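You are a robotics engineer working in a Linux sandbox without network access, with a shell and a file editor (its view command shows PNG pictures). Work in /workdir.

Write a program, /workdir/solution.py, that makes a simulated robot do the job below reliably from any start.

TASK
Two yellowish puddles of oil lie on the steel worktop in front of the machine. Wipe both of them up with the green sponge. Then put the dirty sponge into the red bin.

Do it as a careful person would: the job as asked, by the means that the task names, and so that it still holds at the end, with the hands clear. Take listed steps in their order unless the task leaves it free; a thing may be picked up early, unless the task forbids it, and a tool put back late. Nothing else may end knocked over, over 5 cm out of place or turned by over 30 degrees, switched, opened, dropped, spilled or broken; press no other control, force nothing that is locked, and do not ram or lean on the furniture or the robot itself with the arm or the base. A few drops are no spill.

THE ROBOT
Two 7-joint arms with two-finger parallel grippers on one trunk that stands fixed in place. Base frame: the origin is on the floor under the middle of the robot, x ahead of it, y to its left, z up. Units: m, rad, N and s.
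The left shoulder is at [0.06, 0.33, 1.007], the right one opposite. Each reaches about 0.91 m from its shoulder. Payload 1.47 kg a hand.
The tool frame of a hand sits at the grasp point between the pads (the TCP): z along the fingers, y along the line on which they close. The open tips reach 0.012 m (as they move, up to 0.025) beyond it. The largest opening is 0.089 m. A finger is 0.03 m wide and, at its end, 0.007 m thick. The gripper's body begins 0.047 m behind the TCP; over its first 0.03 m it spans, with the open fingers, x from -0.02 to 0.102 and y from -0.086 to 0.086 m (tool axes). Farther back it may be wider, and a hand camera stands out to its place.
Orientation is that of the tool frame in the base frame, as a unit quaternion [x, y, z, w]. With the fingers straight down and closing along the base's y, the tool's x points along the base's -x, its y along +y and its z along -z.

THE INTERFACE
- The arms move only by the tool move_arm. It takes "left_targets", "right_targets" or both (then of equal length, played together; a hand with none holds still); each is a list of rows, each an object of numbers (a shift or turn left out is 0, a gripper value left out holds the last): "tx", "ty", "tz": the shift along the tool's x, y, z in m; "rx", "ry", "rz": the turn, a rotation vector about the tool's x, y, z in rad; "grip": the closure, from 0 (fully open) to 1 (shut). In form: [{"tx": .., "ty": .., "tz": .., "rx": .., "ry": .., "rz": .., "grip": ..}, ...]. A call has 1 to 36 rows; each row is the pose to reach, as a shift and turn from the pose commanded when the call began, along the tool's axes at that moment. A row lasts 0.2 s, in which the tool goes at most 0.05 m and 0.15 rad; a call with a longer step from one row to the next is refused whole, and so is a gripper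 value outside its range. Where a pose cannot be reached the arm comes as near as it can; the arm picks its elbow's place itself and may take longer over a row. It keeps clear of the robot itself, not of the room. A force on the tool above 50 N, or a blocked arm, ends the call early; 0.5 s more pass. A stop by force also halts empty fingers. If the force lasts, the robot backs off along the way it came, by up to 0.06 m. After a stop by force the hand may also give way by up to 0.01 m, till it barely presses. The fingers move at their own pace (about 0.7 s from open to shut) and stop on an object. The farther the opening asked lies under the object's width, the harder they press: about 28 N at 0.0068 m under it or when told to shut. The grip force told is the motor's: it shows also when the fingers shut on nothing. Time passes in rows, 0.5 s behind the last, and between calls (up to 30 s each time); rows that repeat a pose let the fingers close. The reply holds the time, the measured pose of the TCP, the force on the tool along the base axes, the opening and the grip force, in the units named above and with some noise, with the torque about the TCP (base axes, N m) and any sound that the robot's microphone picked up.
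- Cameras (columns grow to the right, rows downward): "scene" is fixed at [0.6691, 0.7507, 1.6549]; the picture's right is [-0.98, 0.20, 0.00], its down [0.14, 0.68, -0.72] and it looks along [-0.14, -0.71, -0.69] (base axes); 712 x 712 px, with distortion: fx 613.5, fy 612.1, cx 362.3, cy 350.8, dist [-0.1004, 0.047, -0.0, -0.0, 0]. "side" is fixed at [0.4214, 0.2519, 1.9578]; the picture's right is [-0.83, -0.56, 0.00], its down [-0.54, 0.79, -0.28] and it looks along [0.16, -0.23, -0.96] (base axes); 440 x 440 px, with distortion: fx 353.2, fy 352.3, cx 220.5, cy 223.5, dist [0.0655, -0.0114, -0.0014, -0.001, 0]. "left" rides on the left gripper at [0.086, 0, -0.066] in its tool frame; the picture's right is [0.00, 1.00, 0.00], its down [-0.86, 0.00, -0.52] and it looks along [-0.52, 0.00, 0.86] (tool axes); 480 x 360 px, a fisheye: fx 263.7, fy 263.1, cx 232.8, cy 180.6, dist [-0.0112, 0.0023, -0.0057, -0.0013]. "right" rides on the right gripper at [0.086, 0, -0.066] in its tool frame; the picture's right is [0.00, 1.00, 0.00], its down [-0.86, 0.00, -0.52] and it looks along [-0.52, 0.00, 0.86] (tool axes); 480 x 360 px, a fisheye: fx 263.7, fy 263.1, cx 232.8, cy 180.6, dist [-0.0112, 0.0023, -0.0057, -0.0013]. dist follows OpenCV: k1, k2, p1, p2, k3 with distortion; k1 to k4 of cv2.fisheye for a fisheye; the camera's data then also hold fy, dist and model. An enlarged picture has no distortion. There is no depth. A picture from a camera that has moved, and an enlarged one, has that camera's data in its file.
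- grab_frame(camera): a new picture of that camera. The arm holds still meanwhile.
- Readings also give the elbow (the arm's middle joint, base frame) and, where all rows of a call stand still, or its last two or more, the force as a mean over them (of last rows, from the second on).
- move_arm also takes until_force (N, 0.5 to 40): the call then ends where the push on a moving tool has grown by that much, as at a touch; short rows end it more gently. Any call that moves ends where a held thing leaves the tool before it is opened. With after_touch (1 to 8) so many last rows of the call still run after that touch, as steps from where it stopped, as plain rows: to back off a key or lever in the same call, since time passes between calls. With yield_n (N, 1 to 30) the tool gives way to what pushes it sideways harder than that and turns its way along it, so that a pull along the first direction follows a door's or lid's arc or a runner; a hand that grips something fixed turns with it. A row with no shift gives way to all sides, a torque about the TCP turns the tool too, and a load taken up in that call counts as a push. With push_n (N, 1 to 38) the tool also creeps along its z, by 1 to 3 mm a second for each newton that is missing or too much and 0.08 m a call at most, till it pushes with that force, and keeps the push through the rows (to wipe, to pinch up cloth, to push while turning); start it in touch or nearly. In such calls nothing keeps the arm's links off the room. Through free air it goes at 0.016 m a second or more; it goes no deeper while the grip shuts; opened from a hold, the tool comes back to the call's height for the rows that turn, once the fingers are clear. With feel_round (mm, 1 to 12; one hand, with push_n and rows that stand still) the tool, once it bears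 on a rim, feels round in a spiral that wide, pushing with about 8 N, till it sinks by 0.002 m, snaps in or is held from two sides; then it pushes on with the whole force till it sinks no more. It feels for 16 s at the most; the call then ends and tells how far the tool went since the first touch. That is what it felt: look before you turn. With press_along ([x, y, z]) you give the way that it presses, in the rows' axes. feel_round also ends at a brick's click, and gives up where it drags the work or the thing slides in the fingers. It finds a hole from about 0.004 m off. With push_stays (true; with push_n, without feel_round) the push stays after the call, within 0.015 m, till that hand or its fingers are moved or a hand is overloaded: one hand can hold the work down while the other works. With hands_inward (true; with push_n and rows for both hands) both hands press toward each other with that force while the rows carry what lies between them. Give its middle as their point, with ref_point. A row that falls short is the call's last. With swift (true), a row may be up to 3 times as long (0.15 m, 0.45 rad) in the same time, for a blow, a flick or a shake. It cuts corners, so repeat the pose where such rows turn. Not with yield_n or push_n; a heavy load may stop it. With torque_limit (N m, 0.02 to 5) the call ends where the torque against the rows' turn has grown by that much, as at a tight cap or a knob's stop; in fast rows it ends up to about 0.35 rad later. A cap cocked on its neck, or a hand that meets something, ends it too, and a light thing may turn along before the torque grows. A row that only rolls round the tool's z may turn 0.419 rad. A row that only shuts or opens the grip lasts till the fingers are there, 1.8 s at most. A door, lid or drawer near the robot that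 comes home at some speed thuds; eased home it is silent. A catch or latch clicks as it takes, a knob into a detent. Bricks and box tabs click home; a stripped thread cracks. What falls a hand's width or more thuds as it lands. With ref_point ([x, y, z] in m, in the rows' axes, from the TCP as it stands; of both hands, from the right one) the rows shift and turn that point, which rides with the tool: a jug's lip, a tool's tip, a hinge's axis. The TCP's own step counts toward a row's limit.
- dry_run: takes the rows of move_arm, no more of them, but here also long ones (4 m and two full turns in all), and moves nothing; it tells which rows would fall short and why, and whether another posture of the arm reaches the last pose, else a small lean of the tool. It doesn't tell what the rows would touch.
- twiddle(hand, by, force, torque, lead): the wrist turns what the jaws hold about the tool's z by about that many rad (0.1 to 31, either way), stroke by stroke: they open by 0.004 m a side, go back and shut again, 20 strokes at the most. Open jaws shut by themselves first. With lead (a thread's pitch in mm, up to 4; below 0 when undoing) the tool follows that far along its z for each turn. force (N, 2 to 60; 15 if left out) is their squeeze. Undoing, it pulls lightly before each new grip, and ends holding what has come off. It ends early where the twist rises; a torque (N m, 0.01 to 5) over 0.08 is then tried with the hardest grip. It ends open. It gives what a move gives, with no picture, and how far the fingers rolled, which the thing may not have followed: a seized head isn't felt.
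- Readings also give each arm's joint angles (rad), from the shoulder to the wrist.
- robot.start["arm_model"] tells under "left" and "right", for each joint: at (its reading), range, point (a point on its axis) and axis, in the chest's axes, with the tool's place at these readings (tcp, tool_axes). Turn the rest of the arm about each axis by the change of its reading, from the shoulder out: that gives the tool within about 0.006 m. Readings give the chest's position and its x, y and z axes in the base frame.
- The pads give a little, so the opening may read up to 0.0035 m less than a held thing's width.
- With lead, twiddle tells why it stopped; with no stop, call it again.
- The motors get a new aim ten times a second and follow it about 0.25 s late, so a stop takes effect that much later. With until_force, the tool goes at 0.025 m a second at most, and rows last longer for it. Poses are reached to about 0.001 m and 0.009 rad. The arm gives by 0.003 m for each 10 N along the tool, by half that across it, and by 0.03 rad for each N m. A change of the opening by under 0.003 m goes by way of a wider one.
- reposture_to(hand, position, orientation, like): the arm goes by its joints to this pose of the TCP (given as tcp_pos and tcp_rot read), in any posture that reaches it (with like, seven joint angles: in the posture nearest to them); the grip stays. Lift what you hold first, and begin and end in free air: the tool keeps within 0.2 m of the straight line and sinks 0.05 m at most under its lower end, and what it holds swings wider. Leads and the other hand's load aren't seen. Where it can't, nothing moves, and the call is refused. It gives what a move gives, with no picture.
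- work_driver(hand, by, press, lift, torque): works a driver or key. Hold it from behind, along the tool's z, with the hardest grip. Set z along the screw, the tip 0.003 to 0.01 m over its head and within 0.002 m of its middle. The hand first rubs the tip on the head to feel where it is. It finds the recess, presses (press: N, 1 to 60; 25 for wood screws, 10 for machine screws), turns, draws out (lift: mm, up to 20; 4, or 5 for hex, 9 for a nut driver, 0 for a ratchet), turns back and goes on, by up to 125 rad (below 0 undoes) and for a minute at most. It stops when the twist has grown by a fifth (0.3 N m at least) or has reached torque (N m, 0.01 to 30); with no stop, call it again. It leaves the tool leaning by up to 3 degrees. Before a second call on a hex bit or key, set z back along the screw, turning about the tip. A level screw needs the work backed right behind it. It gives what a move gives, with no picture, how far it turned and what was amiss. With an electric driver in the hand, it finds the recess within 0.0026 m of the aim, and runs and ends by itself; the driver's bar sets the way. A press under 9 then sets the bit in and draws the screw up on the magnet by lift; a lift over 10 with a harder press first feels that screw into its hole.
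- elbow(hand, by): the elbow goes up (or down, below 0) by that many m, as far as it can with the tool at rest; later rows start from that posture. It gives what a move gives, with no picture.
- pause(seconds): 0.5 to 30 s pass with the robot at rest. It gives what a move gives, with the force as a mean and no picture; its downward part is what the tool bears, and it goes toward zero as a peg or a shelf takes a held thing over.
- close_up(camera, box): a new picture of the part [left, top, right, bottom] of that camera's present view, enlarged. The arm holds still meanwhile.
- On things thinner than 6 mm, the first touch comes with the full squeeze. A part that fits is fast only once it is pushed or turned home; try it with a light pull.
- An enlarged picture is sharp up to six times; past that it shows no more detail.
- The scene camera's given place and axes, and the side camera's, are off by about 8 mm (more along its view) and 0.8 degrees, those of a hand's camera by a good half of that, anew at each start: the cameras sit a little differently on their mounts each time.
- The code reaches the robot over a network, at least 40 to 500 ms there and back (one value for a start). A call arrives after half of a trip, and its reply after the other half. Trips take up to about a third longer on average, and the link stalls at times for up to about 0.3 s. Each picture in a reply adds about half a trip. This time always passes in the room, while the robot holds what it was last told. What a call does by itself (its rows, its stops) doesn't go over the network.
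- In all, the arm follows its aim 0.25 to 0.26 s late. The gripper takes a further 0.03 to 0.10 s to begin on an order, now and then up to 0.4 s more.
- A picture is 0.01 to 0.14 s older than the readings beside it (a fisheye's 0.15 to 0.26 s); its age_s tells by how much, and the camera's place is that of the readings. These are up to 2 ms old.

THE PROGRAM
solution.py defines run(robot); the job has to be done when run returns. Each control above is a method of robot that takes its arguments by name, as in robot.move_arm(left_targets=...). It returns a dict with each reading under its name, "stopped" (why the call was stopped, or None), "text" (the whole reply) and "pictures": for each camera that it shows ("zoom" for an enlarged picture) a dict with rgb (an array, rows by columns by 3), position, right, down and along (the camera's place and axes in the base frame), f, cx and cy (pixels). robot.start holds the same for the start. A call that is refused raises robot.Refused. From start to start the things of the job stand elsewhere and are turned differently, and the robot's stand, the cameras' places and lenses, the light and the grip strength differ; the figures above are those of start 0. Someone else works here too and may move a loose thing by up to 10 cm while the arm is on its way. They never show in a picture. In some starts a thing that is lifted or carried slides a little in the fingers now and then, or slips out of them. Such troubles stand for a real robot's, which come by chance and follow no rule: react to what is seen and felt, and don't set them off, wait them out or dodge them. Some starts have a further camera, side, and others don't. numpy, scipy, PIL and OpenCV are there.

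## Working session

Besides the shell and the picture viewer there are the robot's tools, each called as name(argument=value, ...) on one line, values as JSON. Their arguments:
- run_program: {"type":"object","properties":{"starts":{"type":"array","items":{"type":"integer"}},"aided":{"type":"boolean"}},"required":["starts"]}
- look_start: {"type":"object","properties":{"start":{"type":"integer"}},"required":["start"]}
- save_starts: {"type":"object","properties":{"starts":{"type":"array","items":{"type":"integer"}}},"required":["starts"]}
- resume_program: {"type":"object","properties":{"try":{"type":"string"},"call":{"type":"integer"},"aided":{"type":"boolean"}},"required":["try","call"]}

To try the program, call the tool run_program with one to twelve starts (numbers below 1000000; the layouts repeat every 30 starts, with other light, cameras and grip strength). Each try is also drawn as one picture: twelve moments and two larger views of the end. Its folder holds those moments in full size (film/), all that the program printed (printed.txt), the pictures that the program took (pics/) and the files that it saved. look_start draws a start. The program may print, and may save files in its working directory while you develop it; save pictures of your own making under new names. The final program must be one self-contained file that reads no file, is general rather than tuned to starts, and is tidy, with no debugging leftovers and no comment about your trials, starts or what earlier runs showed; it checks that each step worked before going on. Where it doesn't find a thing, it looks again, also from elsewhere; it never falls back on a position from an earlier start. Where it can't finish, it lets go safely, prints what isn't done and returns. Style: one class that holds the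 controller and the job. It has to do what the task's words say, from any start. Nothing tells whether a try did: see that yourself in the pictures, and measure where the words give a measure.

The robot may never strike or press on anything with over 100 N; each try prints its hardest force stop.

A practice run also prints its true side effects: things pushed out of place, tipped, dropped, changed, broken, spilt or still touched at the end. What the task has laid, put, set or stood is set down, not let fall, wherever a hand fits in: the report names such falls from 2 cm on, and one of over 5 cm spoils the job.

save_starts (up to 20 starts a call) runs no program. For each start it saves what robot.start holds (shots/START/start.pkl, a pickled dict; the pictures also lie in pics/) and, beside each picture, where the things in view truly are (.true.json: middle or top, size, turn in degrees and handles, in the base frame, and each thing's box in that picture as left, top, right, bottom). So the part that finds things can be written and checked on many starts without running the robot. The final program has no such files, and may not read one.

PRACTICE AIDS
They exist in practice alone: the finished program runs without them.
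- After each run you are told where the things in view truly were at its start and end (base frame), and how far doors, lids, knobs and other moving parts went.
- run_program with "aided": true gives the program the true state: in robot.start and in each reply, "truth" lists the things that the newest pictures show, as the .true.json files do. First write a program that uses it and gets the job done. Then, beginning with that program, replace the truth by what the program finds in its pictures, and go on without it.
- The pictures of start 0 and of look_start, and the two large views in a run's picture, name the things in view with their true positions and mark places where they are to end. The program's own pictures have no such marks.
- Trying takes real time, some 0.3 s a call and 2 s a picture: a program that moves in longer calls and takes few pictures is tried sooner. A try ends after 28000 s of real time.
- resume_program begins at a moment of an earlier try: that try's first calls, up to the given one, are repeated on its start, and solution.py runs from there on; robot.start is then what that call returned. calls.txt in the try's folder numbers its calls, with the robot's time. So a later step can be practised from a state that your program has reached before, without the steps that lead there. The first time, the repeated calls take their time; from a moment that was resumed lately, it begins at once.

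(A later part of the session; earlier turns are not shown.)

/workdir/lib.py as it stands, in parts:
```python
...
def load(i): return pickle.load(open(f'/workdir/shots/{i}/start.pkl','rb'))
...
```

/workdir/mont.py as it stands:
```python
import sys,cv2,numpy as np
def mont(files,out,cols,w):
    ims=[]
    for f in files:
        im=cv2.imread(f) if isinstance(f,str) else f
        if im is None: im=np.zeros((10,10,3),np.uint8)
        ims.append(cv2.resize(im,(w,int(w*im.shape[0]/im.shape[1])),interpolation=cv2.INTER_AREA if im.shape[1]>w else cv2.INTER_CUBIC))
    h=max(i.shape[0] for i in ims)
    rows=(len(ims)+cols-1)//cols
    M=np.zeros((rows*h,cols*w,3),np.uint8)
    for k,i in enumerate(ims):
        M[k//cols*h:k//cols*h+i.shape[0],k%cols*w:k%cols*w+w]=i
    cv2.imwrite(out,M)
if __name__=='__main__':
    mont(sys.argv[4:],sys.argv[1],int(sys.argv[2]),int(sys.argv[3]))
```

View /workdir/m1.png

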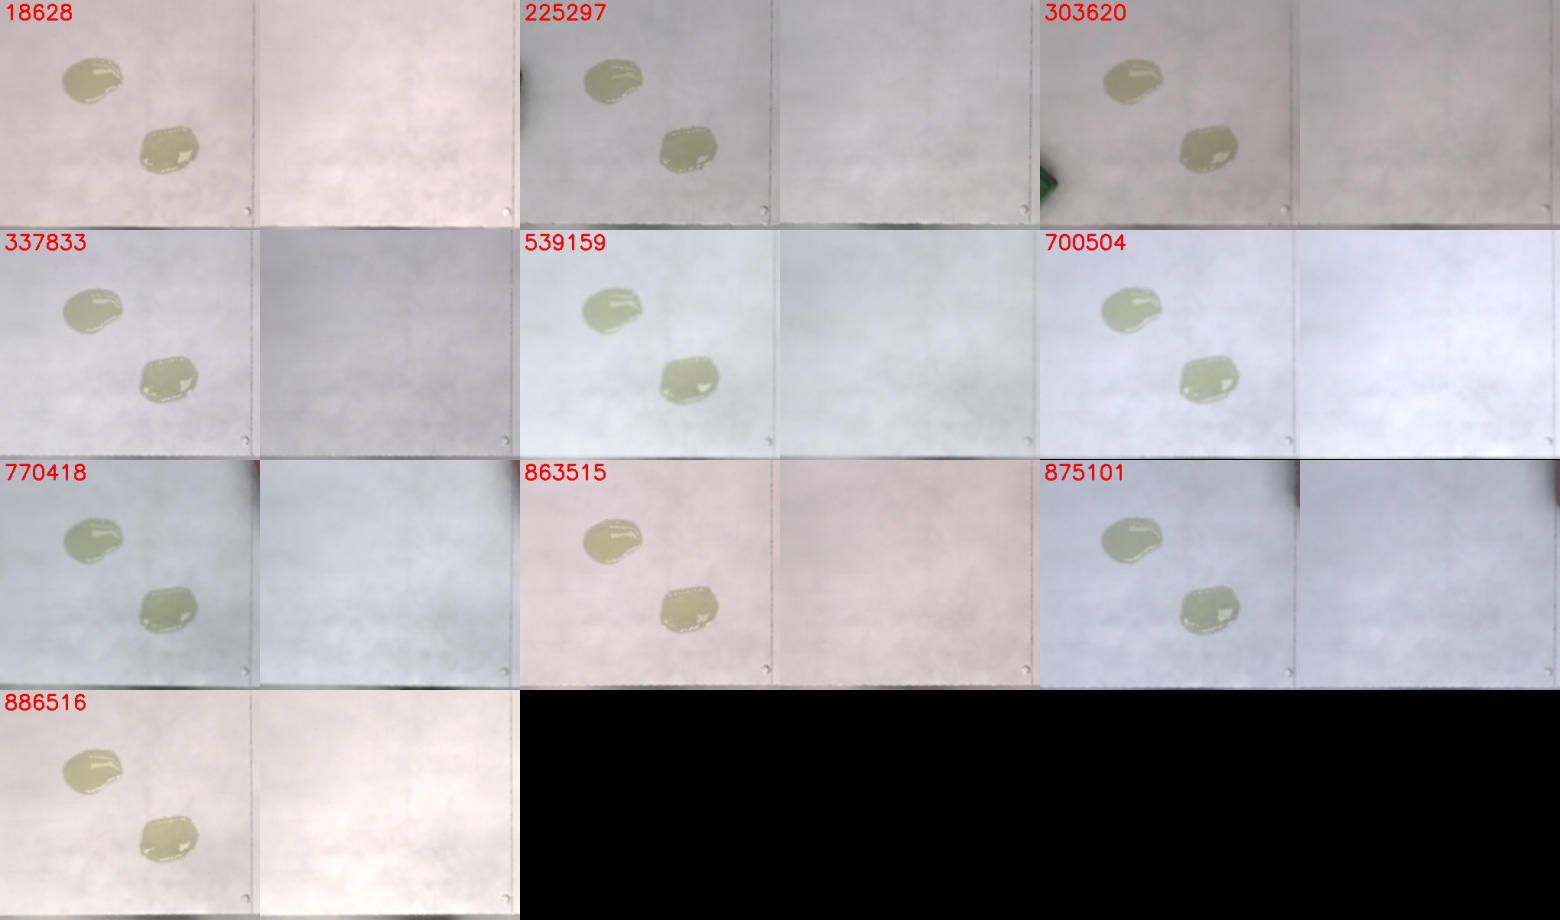

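View /workdir/m2.png

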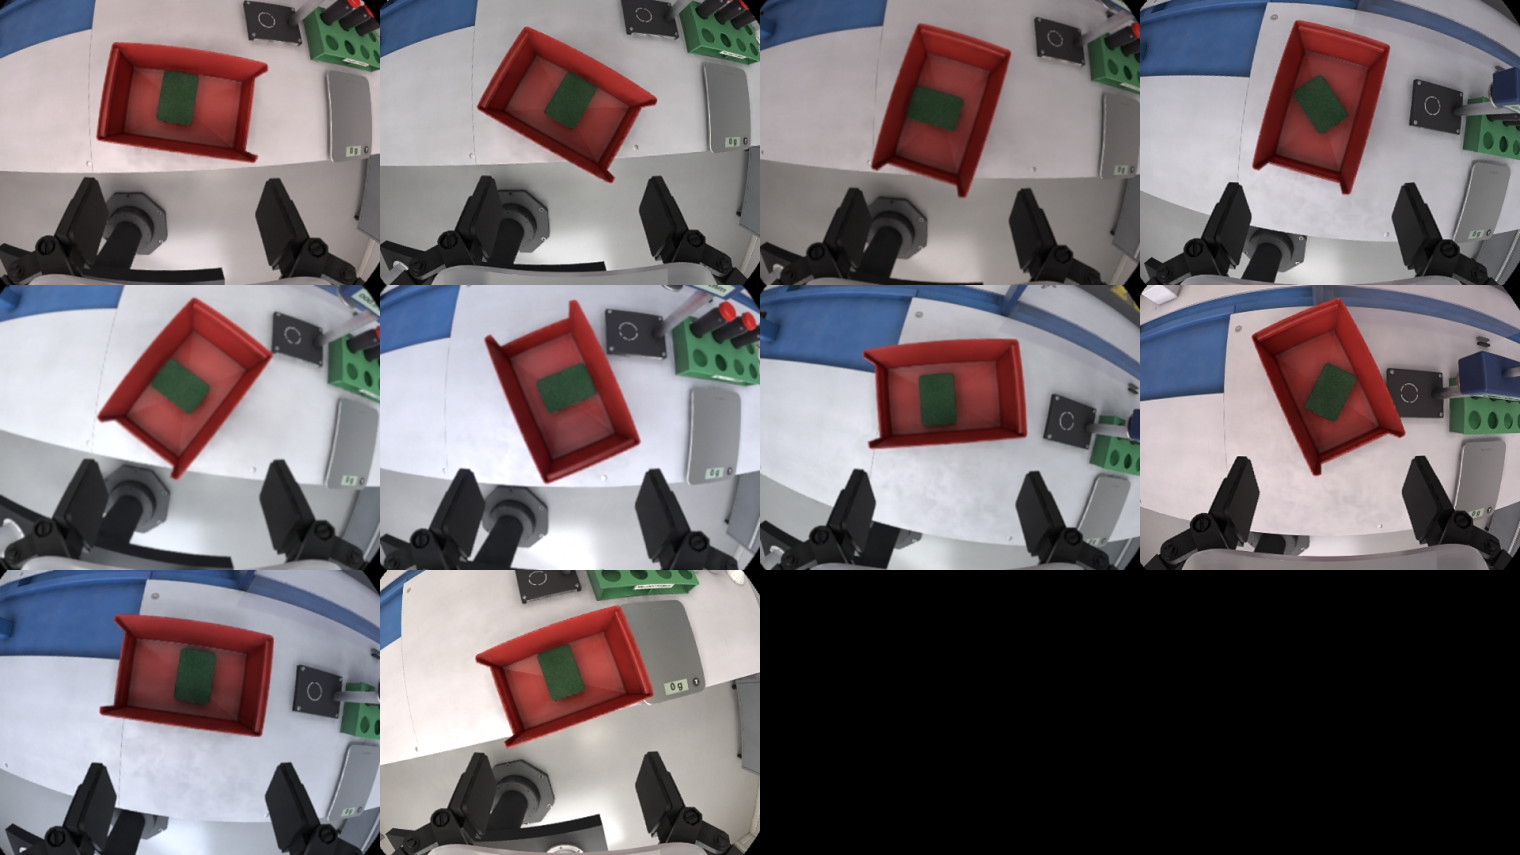

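View /workdir/runs/030_start337833/film.png

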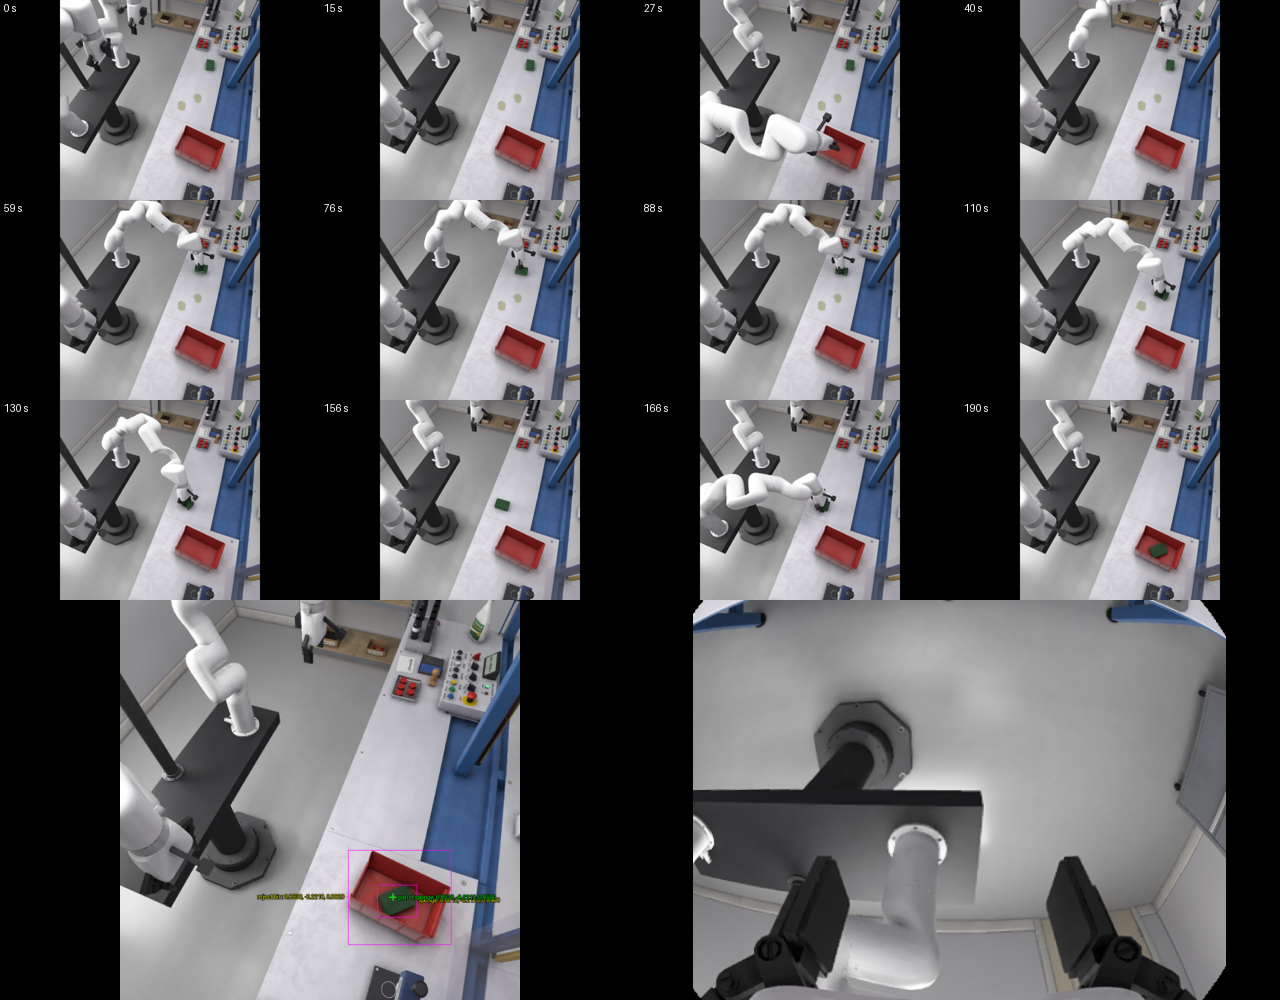

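```bash
cd /workdir && sed -n 18,62p runs/030_start337833/calls.txt | tr '\n' ';'; echo; python3 - <<'E'
import cv2,glob,json
from mont import mont
f=sorted(glob.glob('runs/030_start337833/pics/*_left.png'))[4:13]
ims=[]
for x in f:
    im=cv2.imread(x);p=json.load(open(x.replace('.png','.json')));cv2.putText(im,x[-12:-9]+' z%.3f'%p['position'][2],(5,25),0,.8,(0,0,255),2);ims.append(im)
mont(ims,'m3.png',3,420)
E
```

```text
18 37.0 s move_arm;19 37.1 s grab_frame;20 40.2 s move_arm;21 40.2 s grab_frame;22 45.3 s move_arm;23 45.4 s grab_frame;24 47.6 s move_arm;25 47.7 s grab_frame;26 49.1 s move_arm;27 51.9 s move_arm;28 52.9 s move_arm;29 54.0 s move_arm;30 55.4 s move_arm;31 55.5 s grab_frame;32 59.1 s move_arm;33 61.0 s move_arm;34 62.2 s move_arm;35 63.4 s move_arm;36 63.5 s grab_frame;37 65.3 s move_arm;38 67.5 s move_arm;39 68.9 s move_arm;40 70.4 s move_arm;41 72.0 s move_arm;42 73.6 s move_arm;43 75.2 s move_arm;44 75.2 s grab_frame;45 76.4 s move_arm;46 76.5 s grab_frame;47 78.5 s move_arm;48 78.6 s grab_frame;49 80.7 s move_arm;50 80.8 s grab_frame;51 82.2 s move_arm;52 85.2 s move_arm;53 86.3 s move_arm;54 87.5 s move_arm;55 88.9 s move_arm;56 88.9 s grab_frame;57 89.1 s grab_frame;58 89.2 s grab_frame;59 91.6 s move_arm;60 94.0 s move_arm;61 99.5 s move_arm;62 104.5 s move_arm;
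```

View /workdir/m3.png

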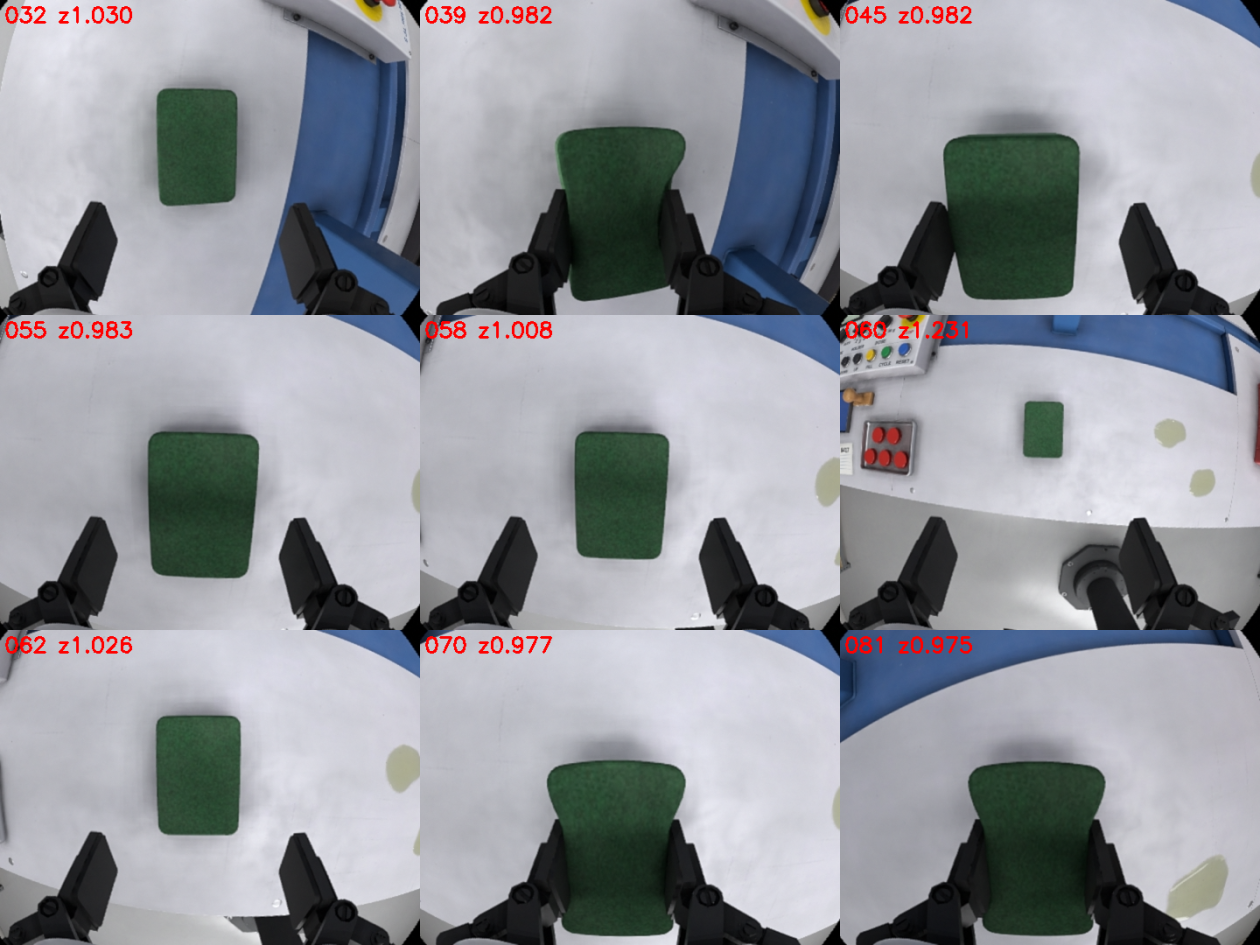

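run_program(starts=[763346,1485,37750,498463,332002,432450,921995,201471,522854,321878])

```text
start 763346: the program ran to its end; ended at 205 s after 110 calls; force stops 0; side effects: sponge was let fall 4 cm into its place; picture: runs/031_start763346/film.png
truly, at the start (base frame, m): sponge middle [0.837, 0.444, 0.836]; reject bin middle [0.909, -0.272, 0.882], turned -22.0 degrees
truly, at the end (base frame, m): sponge middle [0.894, -0.292, 0.84]; reject bin middle [0.909, -0.272, 0.882], turned -22.0 degrees
truly, parts that move: gauge plunger slides from 0 (shut) to 45 (open) mm: -0 at the start, -0 to -0 on the way, -0 at the end; outfeed guard slides from 0 (shut) to 380 (open) mm: 0 at the start, 0 to 0 on the way, 0 at the end; reset button slides from 0 (shut) to 4 (open) mm: -0 at the start, -0 to -0 on the way, -0 at the end; cycle button slides from 0 (shut) to 4 (open) mm: -0 at the start, -0 to -0 on the way, -0 at the end; emergency stop button slides from 0 (shut) to 8 (open) mm: 0 at the start, 0 to 0 on the way, 0 at the end; fill button slides from 0 (shut) to 4 (open) mm: -0 at the start, -0 to -0 on the way, -0 at the end; dose dial turns from 0 (shut) to 90 (open) degrees: 0 at the start, 0 to 0 on the way, 0 at the end; head up button slides from 0 (shut) to 4 (open) mm: -0 at the start, -0 to -0 on the way, -0 at the end
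Done: the oil is wiped up and the sponge is in the bin.

start 1485: the program ran to its end; ended at 164 s after 85 calls; force stops 0; side effects: none; picture: runs/031_start1485/film.png
truly, at the start (base frame, m): sponge middle [0.589, 0.321, 0.836]; reject bin middle [0.611, -0.27, 0.882], turned -15.0 degrees
truly, at the end (base frame, m): sponge middle [0.627, -0.267, 0.84]; reject bin middle [0.611, -0.27, 0.882], turned -15.0 degrees
truly, parts that move: gauge plunger slides from 0 (shut) to 45 (open) mm: -0 at the start, -0 to -0 on the way, -0 at the end; reset button slides from 0 (shut) to 4 (open) mm: -0 at the start, -0 to -0 on the way, -0 at the end; cycle button slides from 0 (shut) to 4 (open) mm: -0 at the start, -0 to -0 on the way, -0 at the end; emergency stop button slides from 0 (shut) to 8 (open) mm: 0 at the start, 0 to 0 on the way, 0 at the end; fill button slides from 0 (shut) to 4 (open) mm: -0 at the start, -0 to -0 on the way, -0 at the end; dose dial turns from 0 (shut) to 90 (open) degrees: 0 at the start, 0 to 0 on the way, 0 at the end
Done: the oil is wiped up and the sponge is in the bin.

start 37750: the program ran to its end; ended at 167 s after 85 calls; force stops 0; side effects: none; picture: runs/031_start37750/film.png
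truly, at the start (base frame, m): sponge middle [0.572, 0.332, 0.836]; reject bin middle [0.7, -0.252, 0.882], turned -70.0 degrees
truly, at the end (base frame, m): sponge middle [0.703, -0.268, 0.84]; reject bin middle [0.7, -0.252, 0.882], turned -70.0 degrees; red cap middle [0.561, 0.629, 0.83], turned -90.0 degrees; gauge plunger middle [0.8, -0.5, 1.096], slid to -0.0 (shut 0.0, open 0.045)
truly, parts that move: gauge plunger slides from 0 (shut) to 45 (open) mm: -0 at the start, -0 to -0 on the way, -0 at the end; outfeed guard slides from 0 (shut) to 380 (open) mm: 0 at the start, 0 to 0 on the way, 0 at the end; reset button slides from 0 (shut) to 4 (open) mm: -0 at the start, -0 to -0 on the way, -0 at the end; cycle button slides from 0 (shut) to 4 (open) mm: -0 at the start, -0 to -0 on the way, -0 at the end; emergency stop button slides from 0 (shut) to 8 (open) mm: 0 at the start, 0 to 0 on the way, 0 at the end; fill button slides from 0 (shut) to 4 (open) mm: -0 at the start, -0 to -0 on the way, -0 at the end; dose dial turns from 0 (shut) to 90 (open) degrees: 0 at the start, 0 to 0 on the way, 0 at the end; head up button slides from 0 (shut) to 4 (open) mm: -0 at the start, -0 to -0 on the way, -0 at the end
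Done: the oil is wiped up and the sponge is in the bin.

start 498463: the program ran to its end; ended at 174 s after 85 calls; force stops 0; side effects: none; picture: runs/031_start498463/film.png
truly, at the start (base frame, m): sponge middle [0.578, 0.36, 0.836]; reject bin middle [0.71, -0.178, 0.882], turned 61.0 degrees
truly, at the end (base frame, m): sponge middle [0.714, -0.162, 0.84]; reject bin middle [0.71, -0.178, 0.882], turned 61.0 degrees; gauge plunger middle [0.8, -0.45, 1.096], slid to -0.0 (shut 0.0, open 0.045)
truly, parts that move: gauge plunger slides from 0 (shut) to 45 (open) mm: -0 at the start, -0 to -0 on the way, -0 at the end; outfeed guard slides from 0 (shut) to 380 (open) mm: 0 at the start, 0 to 0 on the way, 0 at the end; reset button slides from 0 (shut) to 4 (open) mm: -0 at the start, -0 to -0 on the way, -0 at the end; cycle button slides from 0 (shut) to 4 (open) mm: -0 at the start, -0 to -0 on the way, -0 at the end; emergency stop button slides from 0 (shut) to 8 (open) mm: 0 at the start, 0 to 0 on the way, 0 at the end; fill button slides from 0 (shut) to 4 (open) mm: -0 at the start, -0 to -0 on the way, -0 at the end; dose dial turns from 0 (shut) to 90 (open) degrees: 0 at the start, 0 to 0 on the way, 0 at the end
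Done: the oil is wiped up and the sponge is in the bin.

start 332002: the program ran to its end; ended at 159 s after 85 calls; force stops 0; side effects: none; picture: runs/031_start332002/film.png
truly, at the start (base frame, m): sponge middle [0.735, 0.291, 0.836]; reject bin middle [0.672, -0.445, 0.882], turned 72.0 degrees
truly, at the end (base frame, m): sponge middle [0.68, -0.429, 0.84]; reject bin middle [0.672, -0.445, 0.882], turned 72.0 degrees; red cap middle [0.611, 0.579, 0.83], turned -90.0 degrees
truly, parts that move: gauge plunger slides from 0 (shut) to 45 (open) mm: -0 at the start, -0 to -0 on the way, -0 at the end; outfeed guard slides from 0 (shut) to 380 (open) mm: 0 at the start, 0 to 0 on the way, 0 at the end; reset button slides from 0 (shut) to 4 (open) mm: -0 at the start, -0 to -0 on the way, -0 at the end; emergency stop button slides from 0 (shut) to 8 (open) mm: 0 at the start, 0 to 0 on the way, 0 at the end; cycle button slides from 0 (shut) to 4 (open) mm: -0 at the start, -0 to -0 on the way, -0 at the end; fill button slides from 0 (shut) to 4 (open) mm: -0 at the start, -0 to -0 on the way, -0 at the end; dose dial turns from 0 (shut) to 90 (open) degrees: 0 at the start, 0 to 0 on the way, 0 at the end; head up button slides from 0 (shut) to 4 (open) mm: -0 at the start, -0 to -0 on the way, -0 at the end
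Done: the oil is wiped up and the sponge is in the bin.

start 432450: the program ran to its end; ended at 157 s after 85 calls; force stops 0; side effects: none; picture: runs/031_start432450/film.png
truly, at the start (base frame, m): sponge middle [0.586, 0.387, 0.836]; reject bin middle [0.756, -0.264, 0.882], turned 135.0 degrees
truly, at the end (base frame, m): sponge middle [0.77, -0.269, 0.84]; reject bin middle [0.756, -0.264, 0.882], turned 135.0 degrees; red cap middle [0.561, 0.629, 0.83], turned -90.0 degrees; gauge plunger middle [0.8, -0.5, 1.096], slid to -0.0 (shut 0.0, open 0.045)
truly, parts that move: gauge plunger slides from 0 (shut) to 45 (open) mm: -0 at the start, -0 to -0 on the way, -0 at the end; outfeed guard slides from 0 (shut) to 380 (open) mm: 0 at the start, 0 to 0 on the way, 0 at the end; reset button slides from 0 (shut) to 4 (open) mm: -0 at the start, -0 to -0 on the way, -0 at the end; cycle button slides from 0 (shut) to 4 (open) mm: -0 at the start, -0 to -0 on the way, -0 at the end; emergency stop button slides from 0 (shut) to 8 (open) mm: 0 at the start, 0 to 0 on the way, 0 at the end; fill button slides from 0 (shut) to 4 (open) mm: -0 at the start, -0 to -0 on the way, -0 at the end; dose dial turns from 0 (shut) to 90 (open) degrees: 0 at the start, 0 to 0 on the way, 0 at the end; head up button slides from 0 (shut) to 4 (open) mm: -0 at the start, -0 to -0 on the way, -0 at the end
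Done: the oil is wiped up and the sponge is in the bin.

start 921995: the program ran to its end; ended at 159 s after 85 calls; force stops 0; side effects: none; picture: runs/031_start921995/film.png
truly, at the start (base frame, m): sponge middle [0.781, 0.266, 0.836]; reject bin middle [0.855, -0.314, 0.882], turned 71.0 degrees; red cap middle [0.611, 0.579, 0.83], turned -90.0 degrees; red cap middle [0.611, 0.625, 0.83], turned -90.0 degrees; red cap middle [0.611, 0.671, 0.83], turned -90.0 degrees
truly, at the end (base frame, m): sponge middle [0.854, -0.309, 0.84]; reject bin middle [0.855, -0.314, 0.882], turned 71.0 degrees; red cap middle [0.611, 0.579, 0.83], turned -90.0 degrees
truly, parts that move: gauge plunger slides from 0 (shut) to 45 (open) mm: -0 at the start, -0 to -0 on the way, -0 at the end; outfeed guard slides from 0 (shut) to 380 (open) mm: 0 at the start, 0 to 0 on the way, 0 at the end; reset button slides from 0 (shut) to 4 (open) mm: -0 at the start, -0 to -0 on the way, -0 at the end; emergency stop button slides from 0 (shut) to 8 (open) mm: 0 at the start, 0 to 0 on the way, 0 at the end; cycle button slides from 0 (shut) to 4 (open) mm: -0 at the start, -0 to -0 on the way, -0 at the end; fill button slides from 0 (shut) to 4 (open) mm: -0 at the start, -0 to -0 on the way, -0 at the end; dose dial turns from 0 (shut) to 90 (open) degrees: 0 at the start, 0 to 0 on the way, 0 at the end
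Done: the oil is wiped up and the sponge is in the bin.

start 201471: the program ran to its end; ended at 165 s after 85 calls; force stops 0; side effects: none; picture: runs/031_start201471/film.png
truly, at the start (base frame, m): sponge middle [0.639, 0.298, 0.836]; reject bin middle [0.762, -0.195, 0.882], turned -178.0 degrees
truly, at the end (base frame, m): sponge middle [0.774, -0.194, 0.84]; reject bin middle [0.762, -0.195, 0.883], turned -178.0 degrees
truly, parts that move: gauge plunger slides from 0 (shut) to 45 (open) mm: -0 at the start, -0 to -0 on the way, -0 at the end; outfeed guard slides from 0 (shut) to 380 (open) mm: 0 at the start, 0 to 0 on the way, 0 at the end; reset button slides from 0 (shut) to 4 (open) mm: -0 at the start, -0 to -0 on the way, -0 at the end; cycle button slides from 0 (shut) to 4 (open) mm: -0 at the start, -0 to -0 on the way, -0 at the end; emergency stop button slides from 0 (shut) to 8 (open) mm: 0 at the start, 0 to 0 on the way, 0 at the end; fill button slides from 0 (shut) to 4 (open) mm: -0 at the start, -0 to -0 on the way, -0 at the end; dose dial turns from 0 (shut) to 90 (open) degrees: 0 at the start, 0 to 0 on the way, 0 at the end
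Done: the oil is wiped up and the sponge is in the bin.

start 522854: the program ran to its end; ended at 176 s after 85 calls; force stops 0; side effects: none; picture: runs/031_start522854/film.png
truly, at the start (base frame, m): sponge middle [0.71, 0.344, 0.836]; reject bin middle [0.653, -0.366, 0.882], turned 135.0 degrees
truly, at the end (base frame, m): sponge middle [0.657, -0.38, 0.84]; reject bin middle [0.653, -0.366, 0.882], turned 135.0 degrees; red cap middle [0.561, 0.629, 0.83], turned -90.0 degrees; gauge plunger middle [0.8, -0.5, 1.096], slid to -0.0 (shut 0.0, open 0.045)
truly, parts that move: gauge plunger slides from 0 (shut) to 45 (open) mm: -0 at the start, -0 to -0 on the way, -0 at the end; outfeed guard slides from 0 (shut) to 380 (open) mm: 0 at the start, 0 to 0 on the way, 0 at the end; reset button slides from 0 (shut) to 4 (open) mm: -0 at the start, -0 to -0 on the way, -0 at the end; emergency stop button slides from 0 (shut) to 8 (open) mm: 0 at the start, 0 to 0 on the way, 0 at the end; cycle button slides from 0 (shut) to 4 (open) mm: -0 at the start, -0 to -0 on the way, -0 at the end; fill button slides from 0 (shut) to 4 (open) mm: -0 at the start, -0 to -0 on the way, -0 at the end; dose dial turns from 0 (shut) to 90 (open) degrees: 0 at the start, 0 to 0 on the way, 0 at the end; head up button slides from 0 (shut) to 4 (open) mm: -0 at the start, -0 to -0 on the way, -0 at the end
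Done: the oil is wiped up and the sponge is in the bin.

start 321878: the program ran to its end; ended at 182 s after 85 calls; force stops 0; side effects: none; picture: runs/031_start321878/film.png
truly, at the start (base frame, m): sponge middle [0.663, 0.304, 0.836]; reject bin middle [0.824, -0.177, 0.882], turned 100.0 degrees
truly, at the end (base frame, m): sponge middle [0.817, -0.173, 0.84]; reject bin middle [0.824, -0.177, 0.883], turned 100.0 degrees
truly, parts that move: gauge plunger slides from 0 (shut) to 45 (open) mm: -0 at the start, -0 to -0 on the way, -0 at the end; outfeed guard slides from 0 (shut) to 380 (open) mm: 0 at the start, 0 to 0 on the way, 0 at the end; reset button slides from 0 (shut) to 4 (open) mm: -0 at the start, -0 to -0 on the way, -0 at the end; cycle button slides from 0 (shut) to 4 (open) mm: -0 at the start, -0 to -0 on the way, -0 at the end; emergency stop button slides from 0 (shut) to 8 (open) mm: 0 at the start, 0 to 0 on the way, 0 at the end; fill button slides from 0 (shut) to 4 (open) mm: -0 at the start, -0 to -0 on the way, -0 at the end; dose dial turns from 0 (shut) to 90 (open) degrees: 0 at the start, 0 to 0 on the way, 0 at the end
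Done: the oil is wiped up and the sponge is in the bin.
```

```bash
cd /workdir && python3 endview.py 031; sed -n 26,58p runs/031_start763346/calls.txt | tr '\n' ';'; echo; python3 - <<'E'
import cv2,glob,json
from mont import mont
d='runs/031_start763346/pics/'
f=sorted(glob.glob(d+'*_left.png'))[5:11]+sorted(glob.glob(d+'*_right.png'))[-4:-1]
ims=[]
for x in f:
    im=cv2.imread(x);cv2.putText(im,x.split('/')[-1],(5,25),0,.8,(0,0,255),2);ims.append(im)
mont(ims,'m3.png',3,400)
E
md5sum solution.py job.py runs/029_start894499/solution.py runs/031_start321878/solution.py
```

```text
1485 2 left 0
37750 2 left 0
201471 2 left 0
321878 2 left 0
332002 2 left 0
432450 2 left 0
498463 2 left 0
522854 2 left 0
763346 2 left 0
921995 2 left 0
26 51.7 s move_arm;27 54.6 s move_arm;28 55.7 s move_arm;29 57.0 s move_arm;30 58.5 s move_arm;31 58.6 s grab_frame;32 61.7 s move_arm;33 63.6 s move_arm;34 64.9 s move_arm;35 66.2 s move_arm;36 66.4 s grab_frame;37 68.5 s move_arm;38 70.7 s move_arm;39 72.2 s move_arm;40 73.9 s move_arm;41 75.6 s move_arm;42 77.2 s move_arm;43 78.9 s move_arm;44 79.1 s grab_frame;45 80.5 s move_arm;46 80.7 s grab_frame;47 83.0 s move_arm;48 83.2 s grab_frame;49 85.4 s move_arm;50 85.6 s grab_frame;51 87.0 s move_arm;52 90.0 s move_arm;53 91.4 s move_arm;54 92.8 s move_arm;55 94.3 s move_arm;56 94.5 s grab_frame;57 94.8 s grab_frame;58 95.0 s grab_frame;
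d30e3effba5418ce5c1bc06a9743dd8f  solution.py
d30e3effba5418ce5c1bc06a9743dd8f  job.py
d30e3effba5418ce5c1bc06a9743dd8f  runs/029_start894499/solution.py
d30e3effba5418ce5c1bc06a9743dd8f  runs/031_start321878/solution.py
```

View /workdir/m1.png

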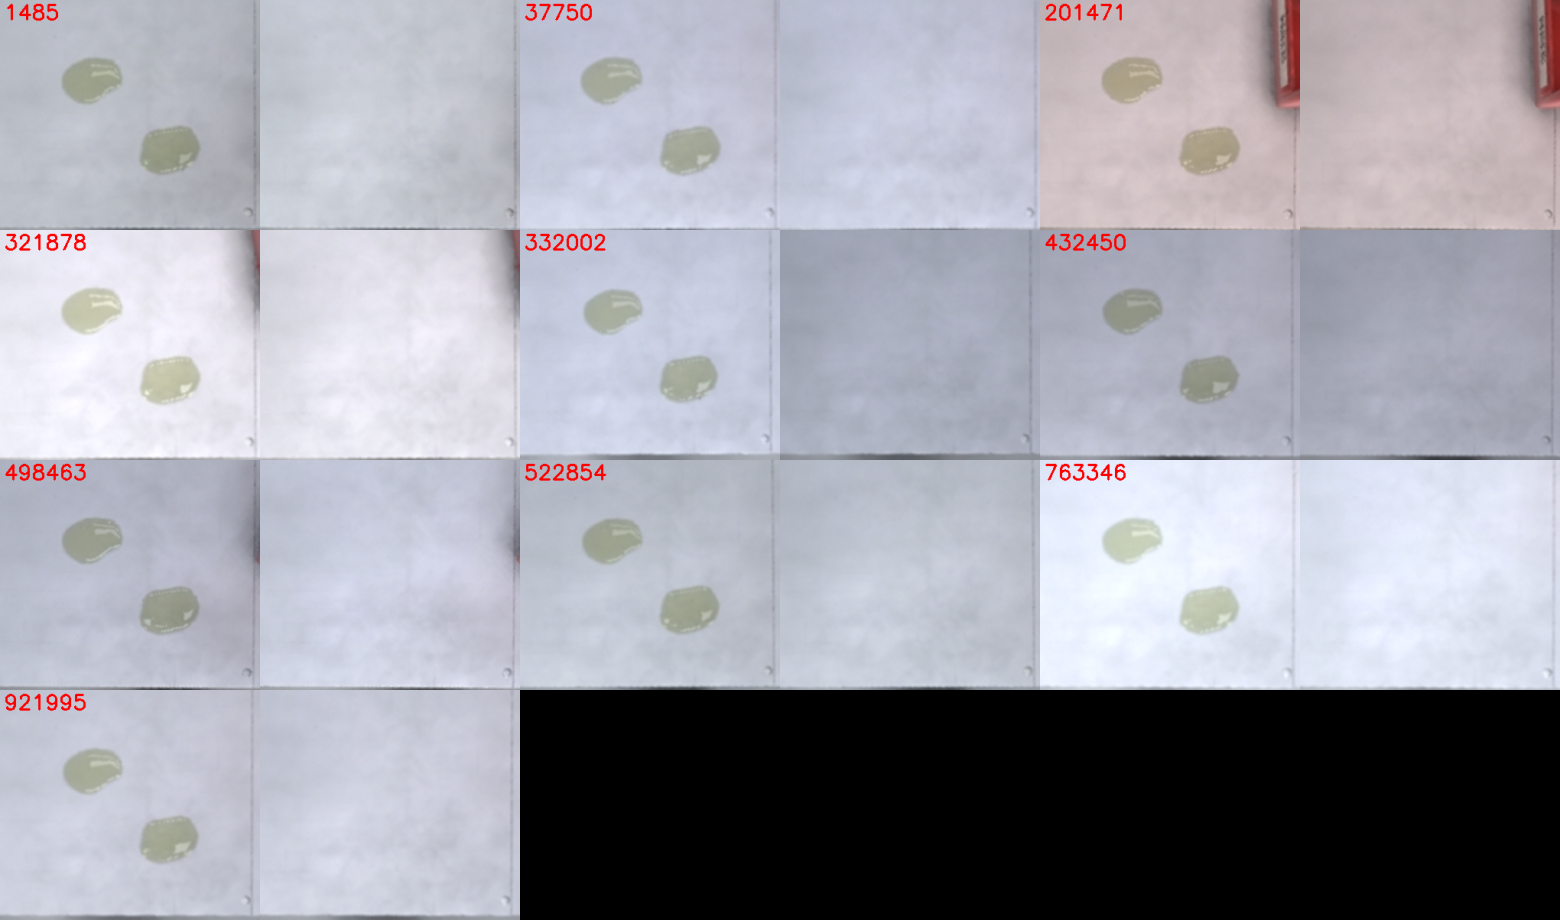

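View /workdir/m2.png

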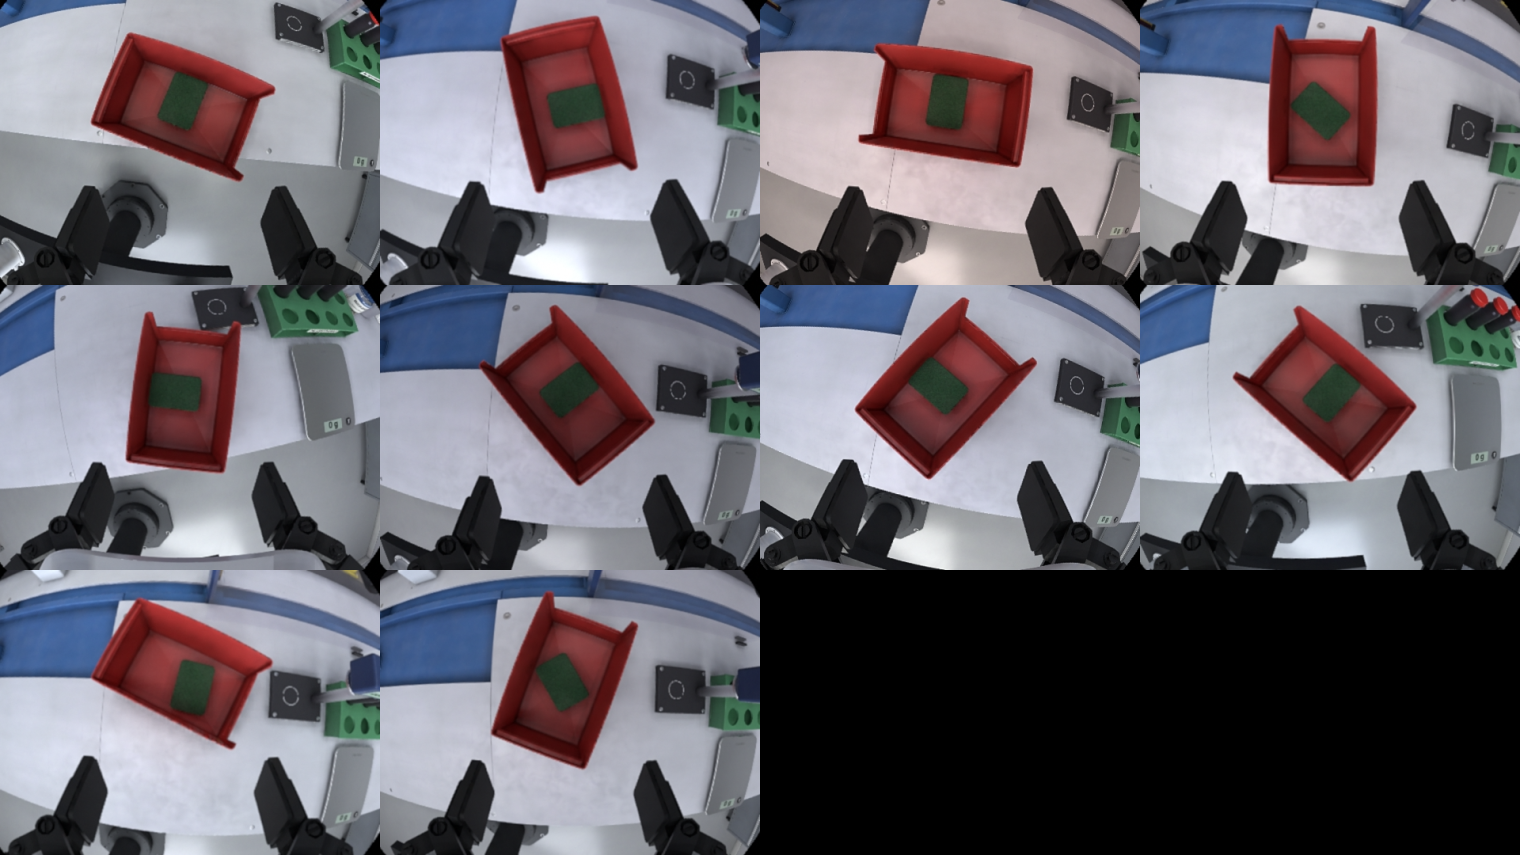

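View /workdir/m3.png

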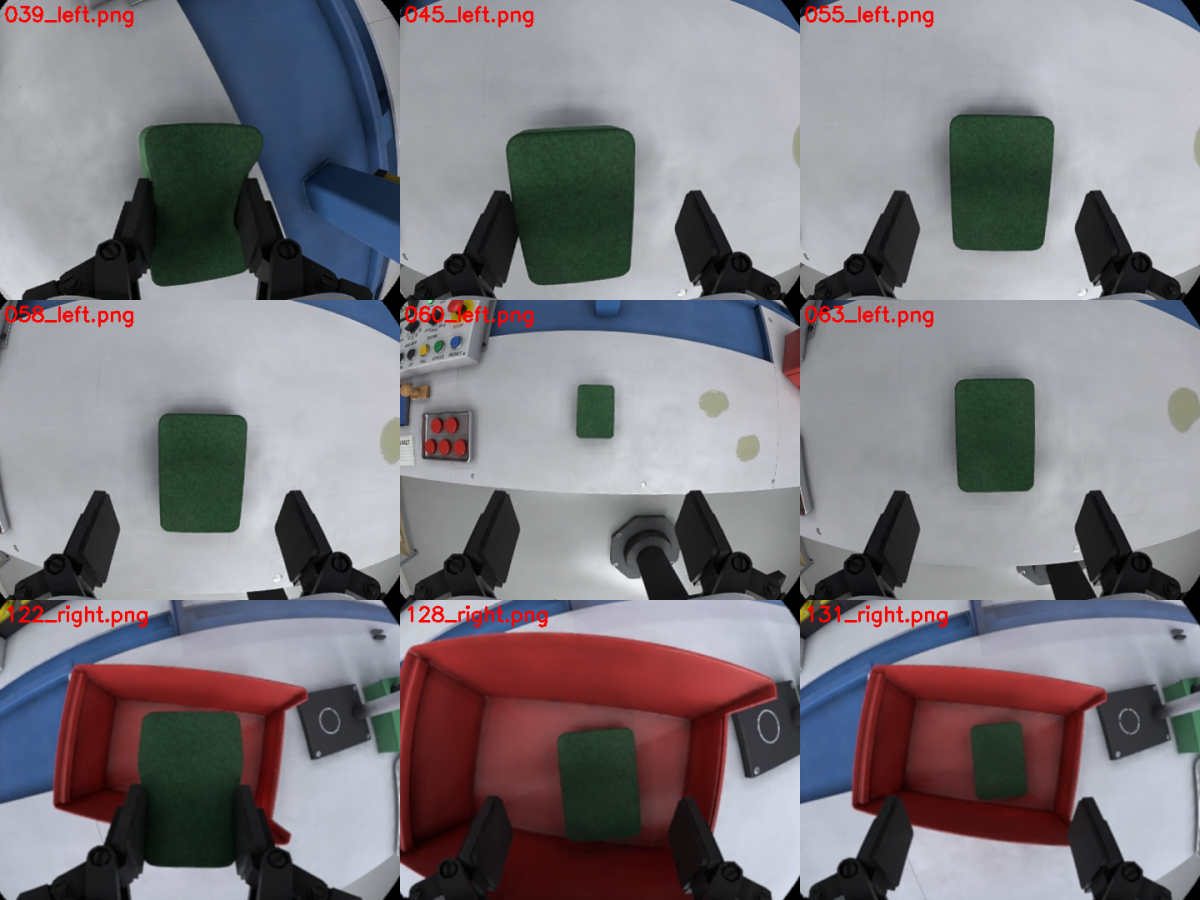

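```bash
cd /workdir && md5sum solution.py job_v7.py && python3 -m py_compile solution.py && wc -l solution.py && grep -nE "open\(|imread|imwrite|pickle|np\.load|truth|json" solution.py; grep -nE "^class |^def " solution.py; ls
```

```text
d30e3effba5418ce5c1bc06a9743dd8f  solution.py
d30e3effba5418ce5c1bc06a9743dd8f  job_v7.py
892 solution.py
48:class SpongeJob:
891:def run(robot):
__pycache__
base.py
dev.py
e1.py
e2.py
endview.py
handview.py
job.py
job_old.py
job_v2.py
job_v3.py
job_v4.py
job_v5.py
job_v6.py
job_v7.py
lib.py
m1.png
m2.png
m3.png
mock.py
mont.py
oil0.py
perc0.py
perc1.py
pics
plan0.py
probe.py
res_head.py
runs
shots
show.sh
solution.py
start0
stress.py
stress2.py
stress3.py
stress4.py
t_cal.py
t_cal2.py
t_cling.py
t_edge.py
t_events.py
t_events2.py
t_inbin.py
t_nudge.py
t_oil.py
t_plan.py
t_plan2.py
t_plan3.py
t_plan4.py
t_plan5.py
t_plan6.py
t_rough.py
t_way.py
t_ways.py
```

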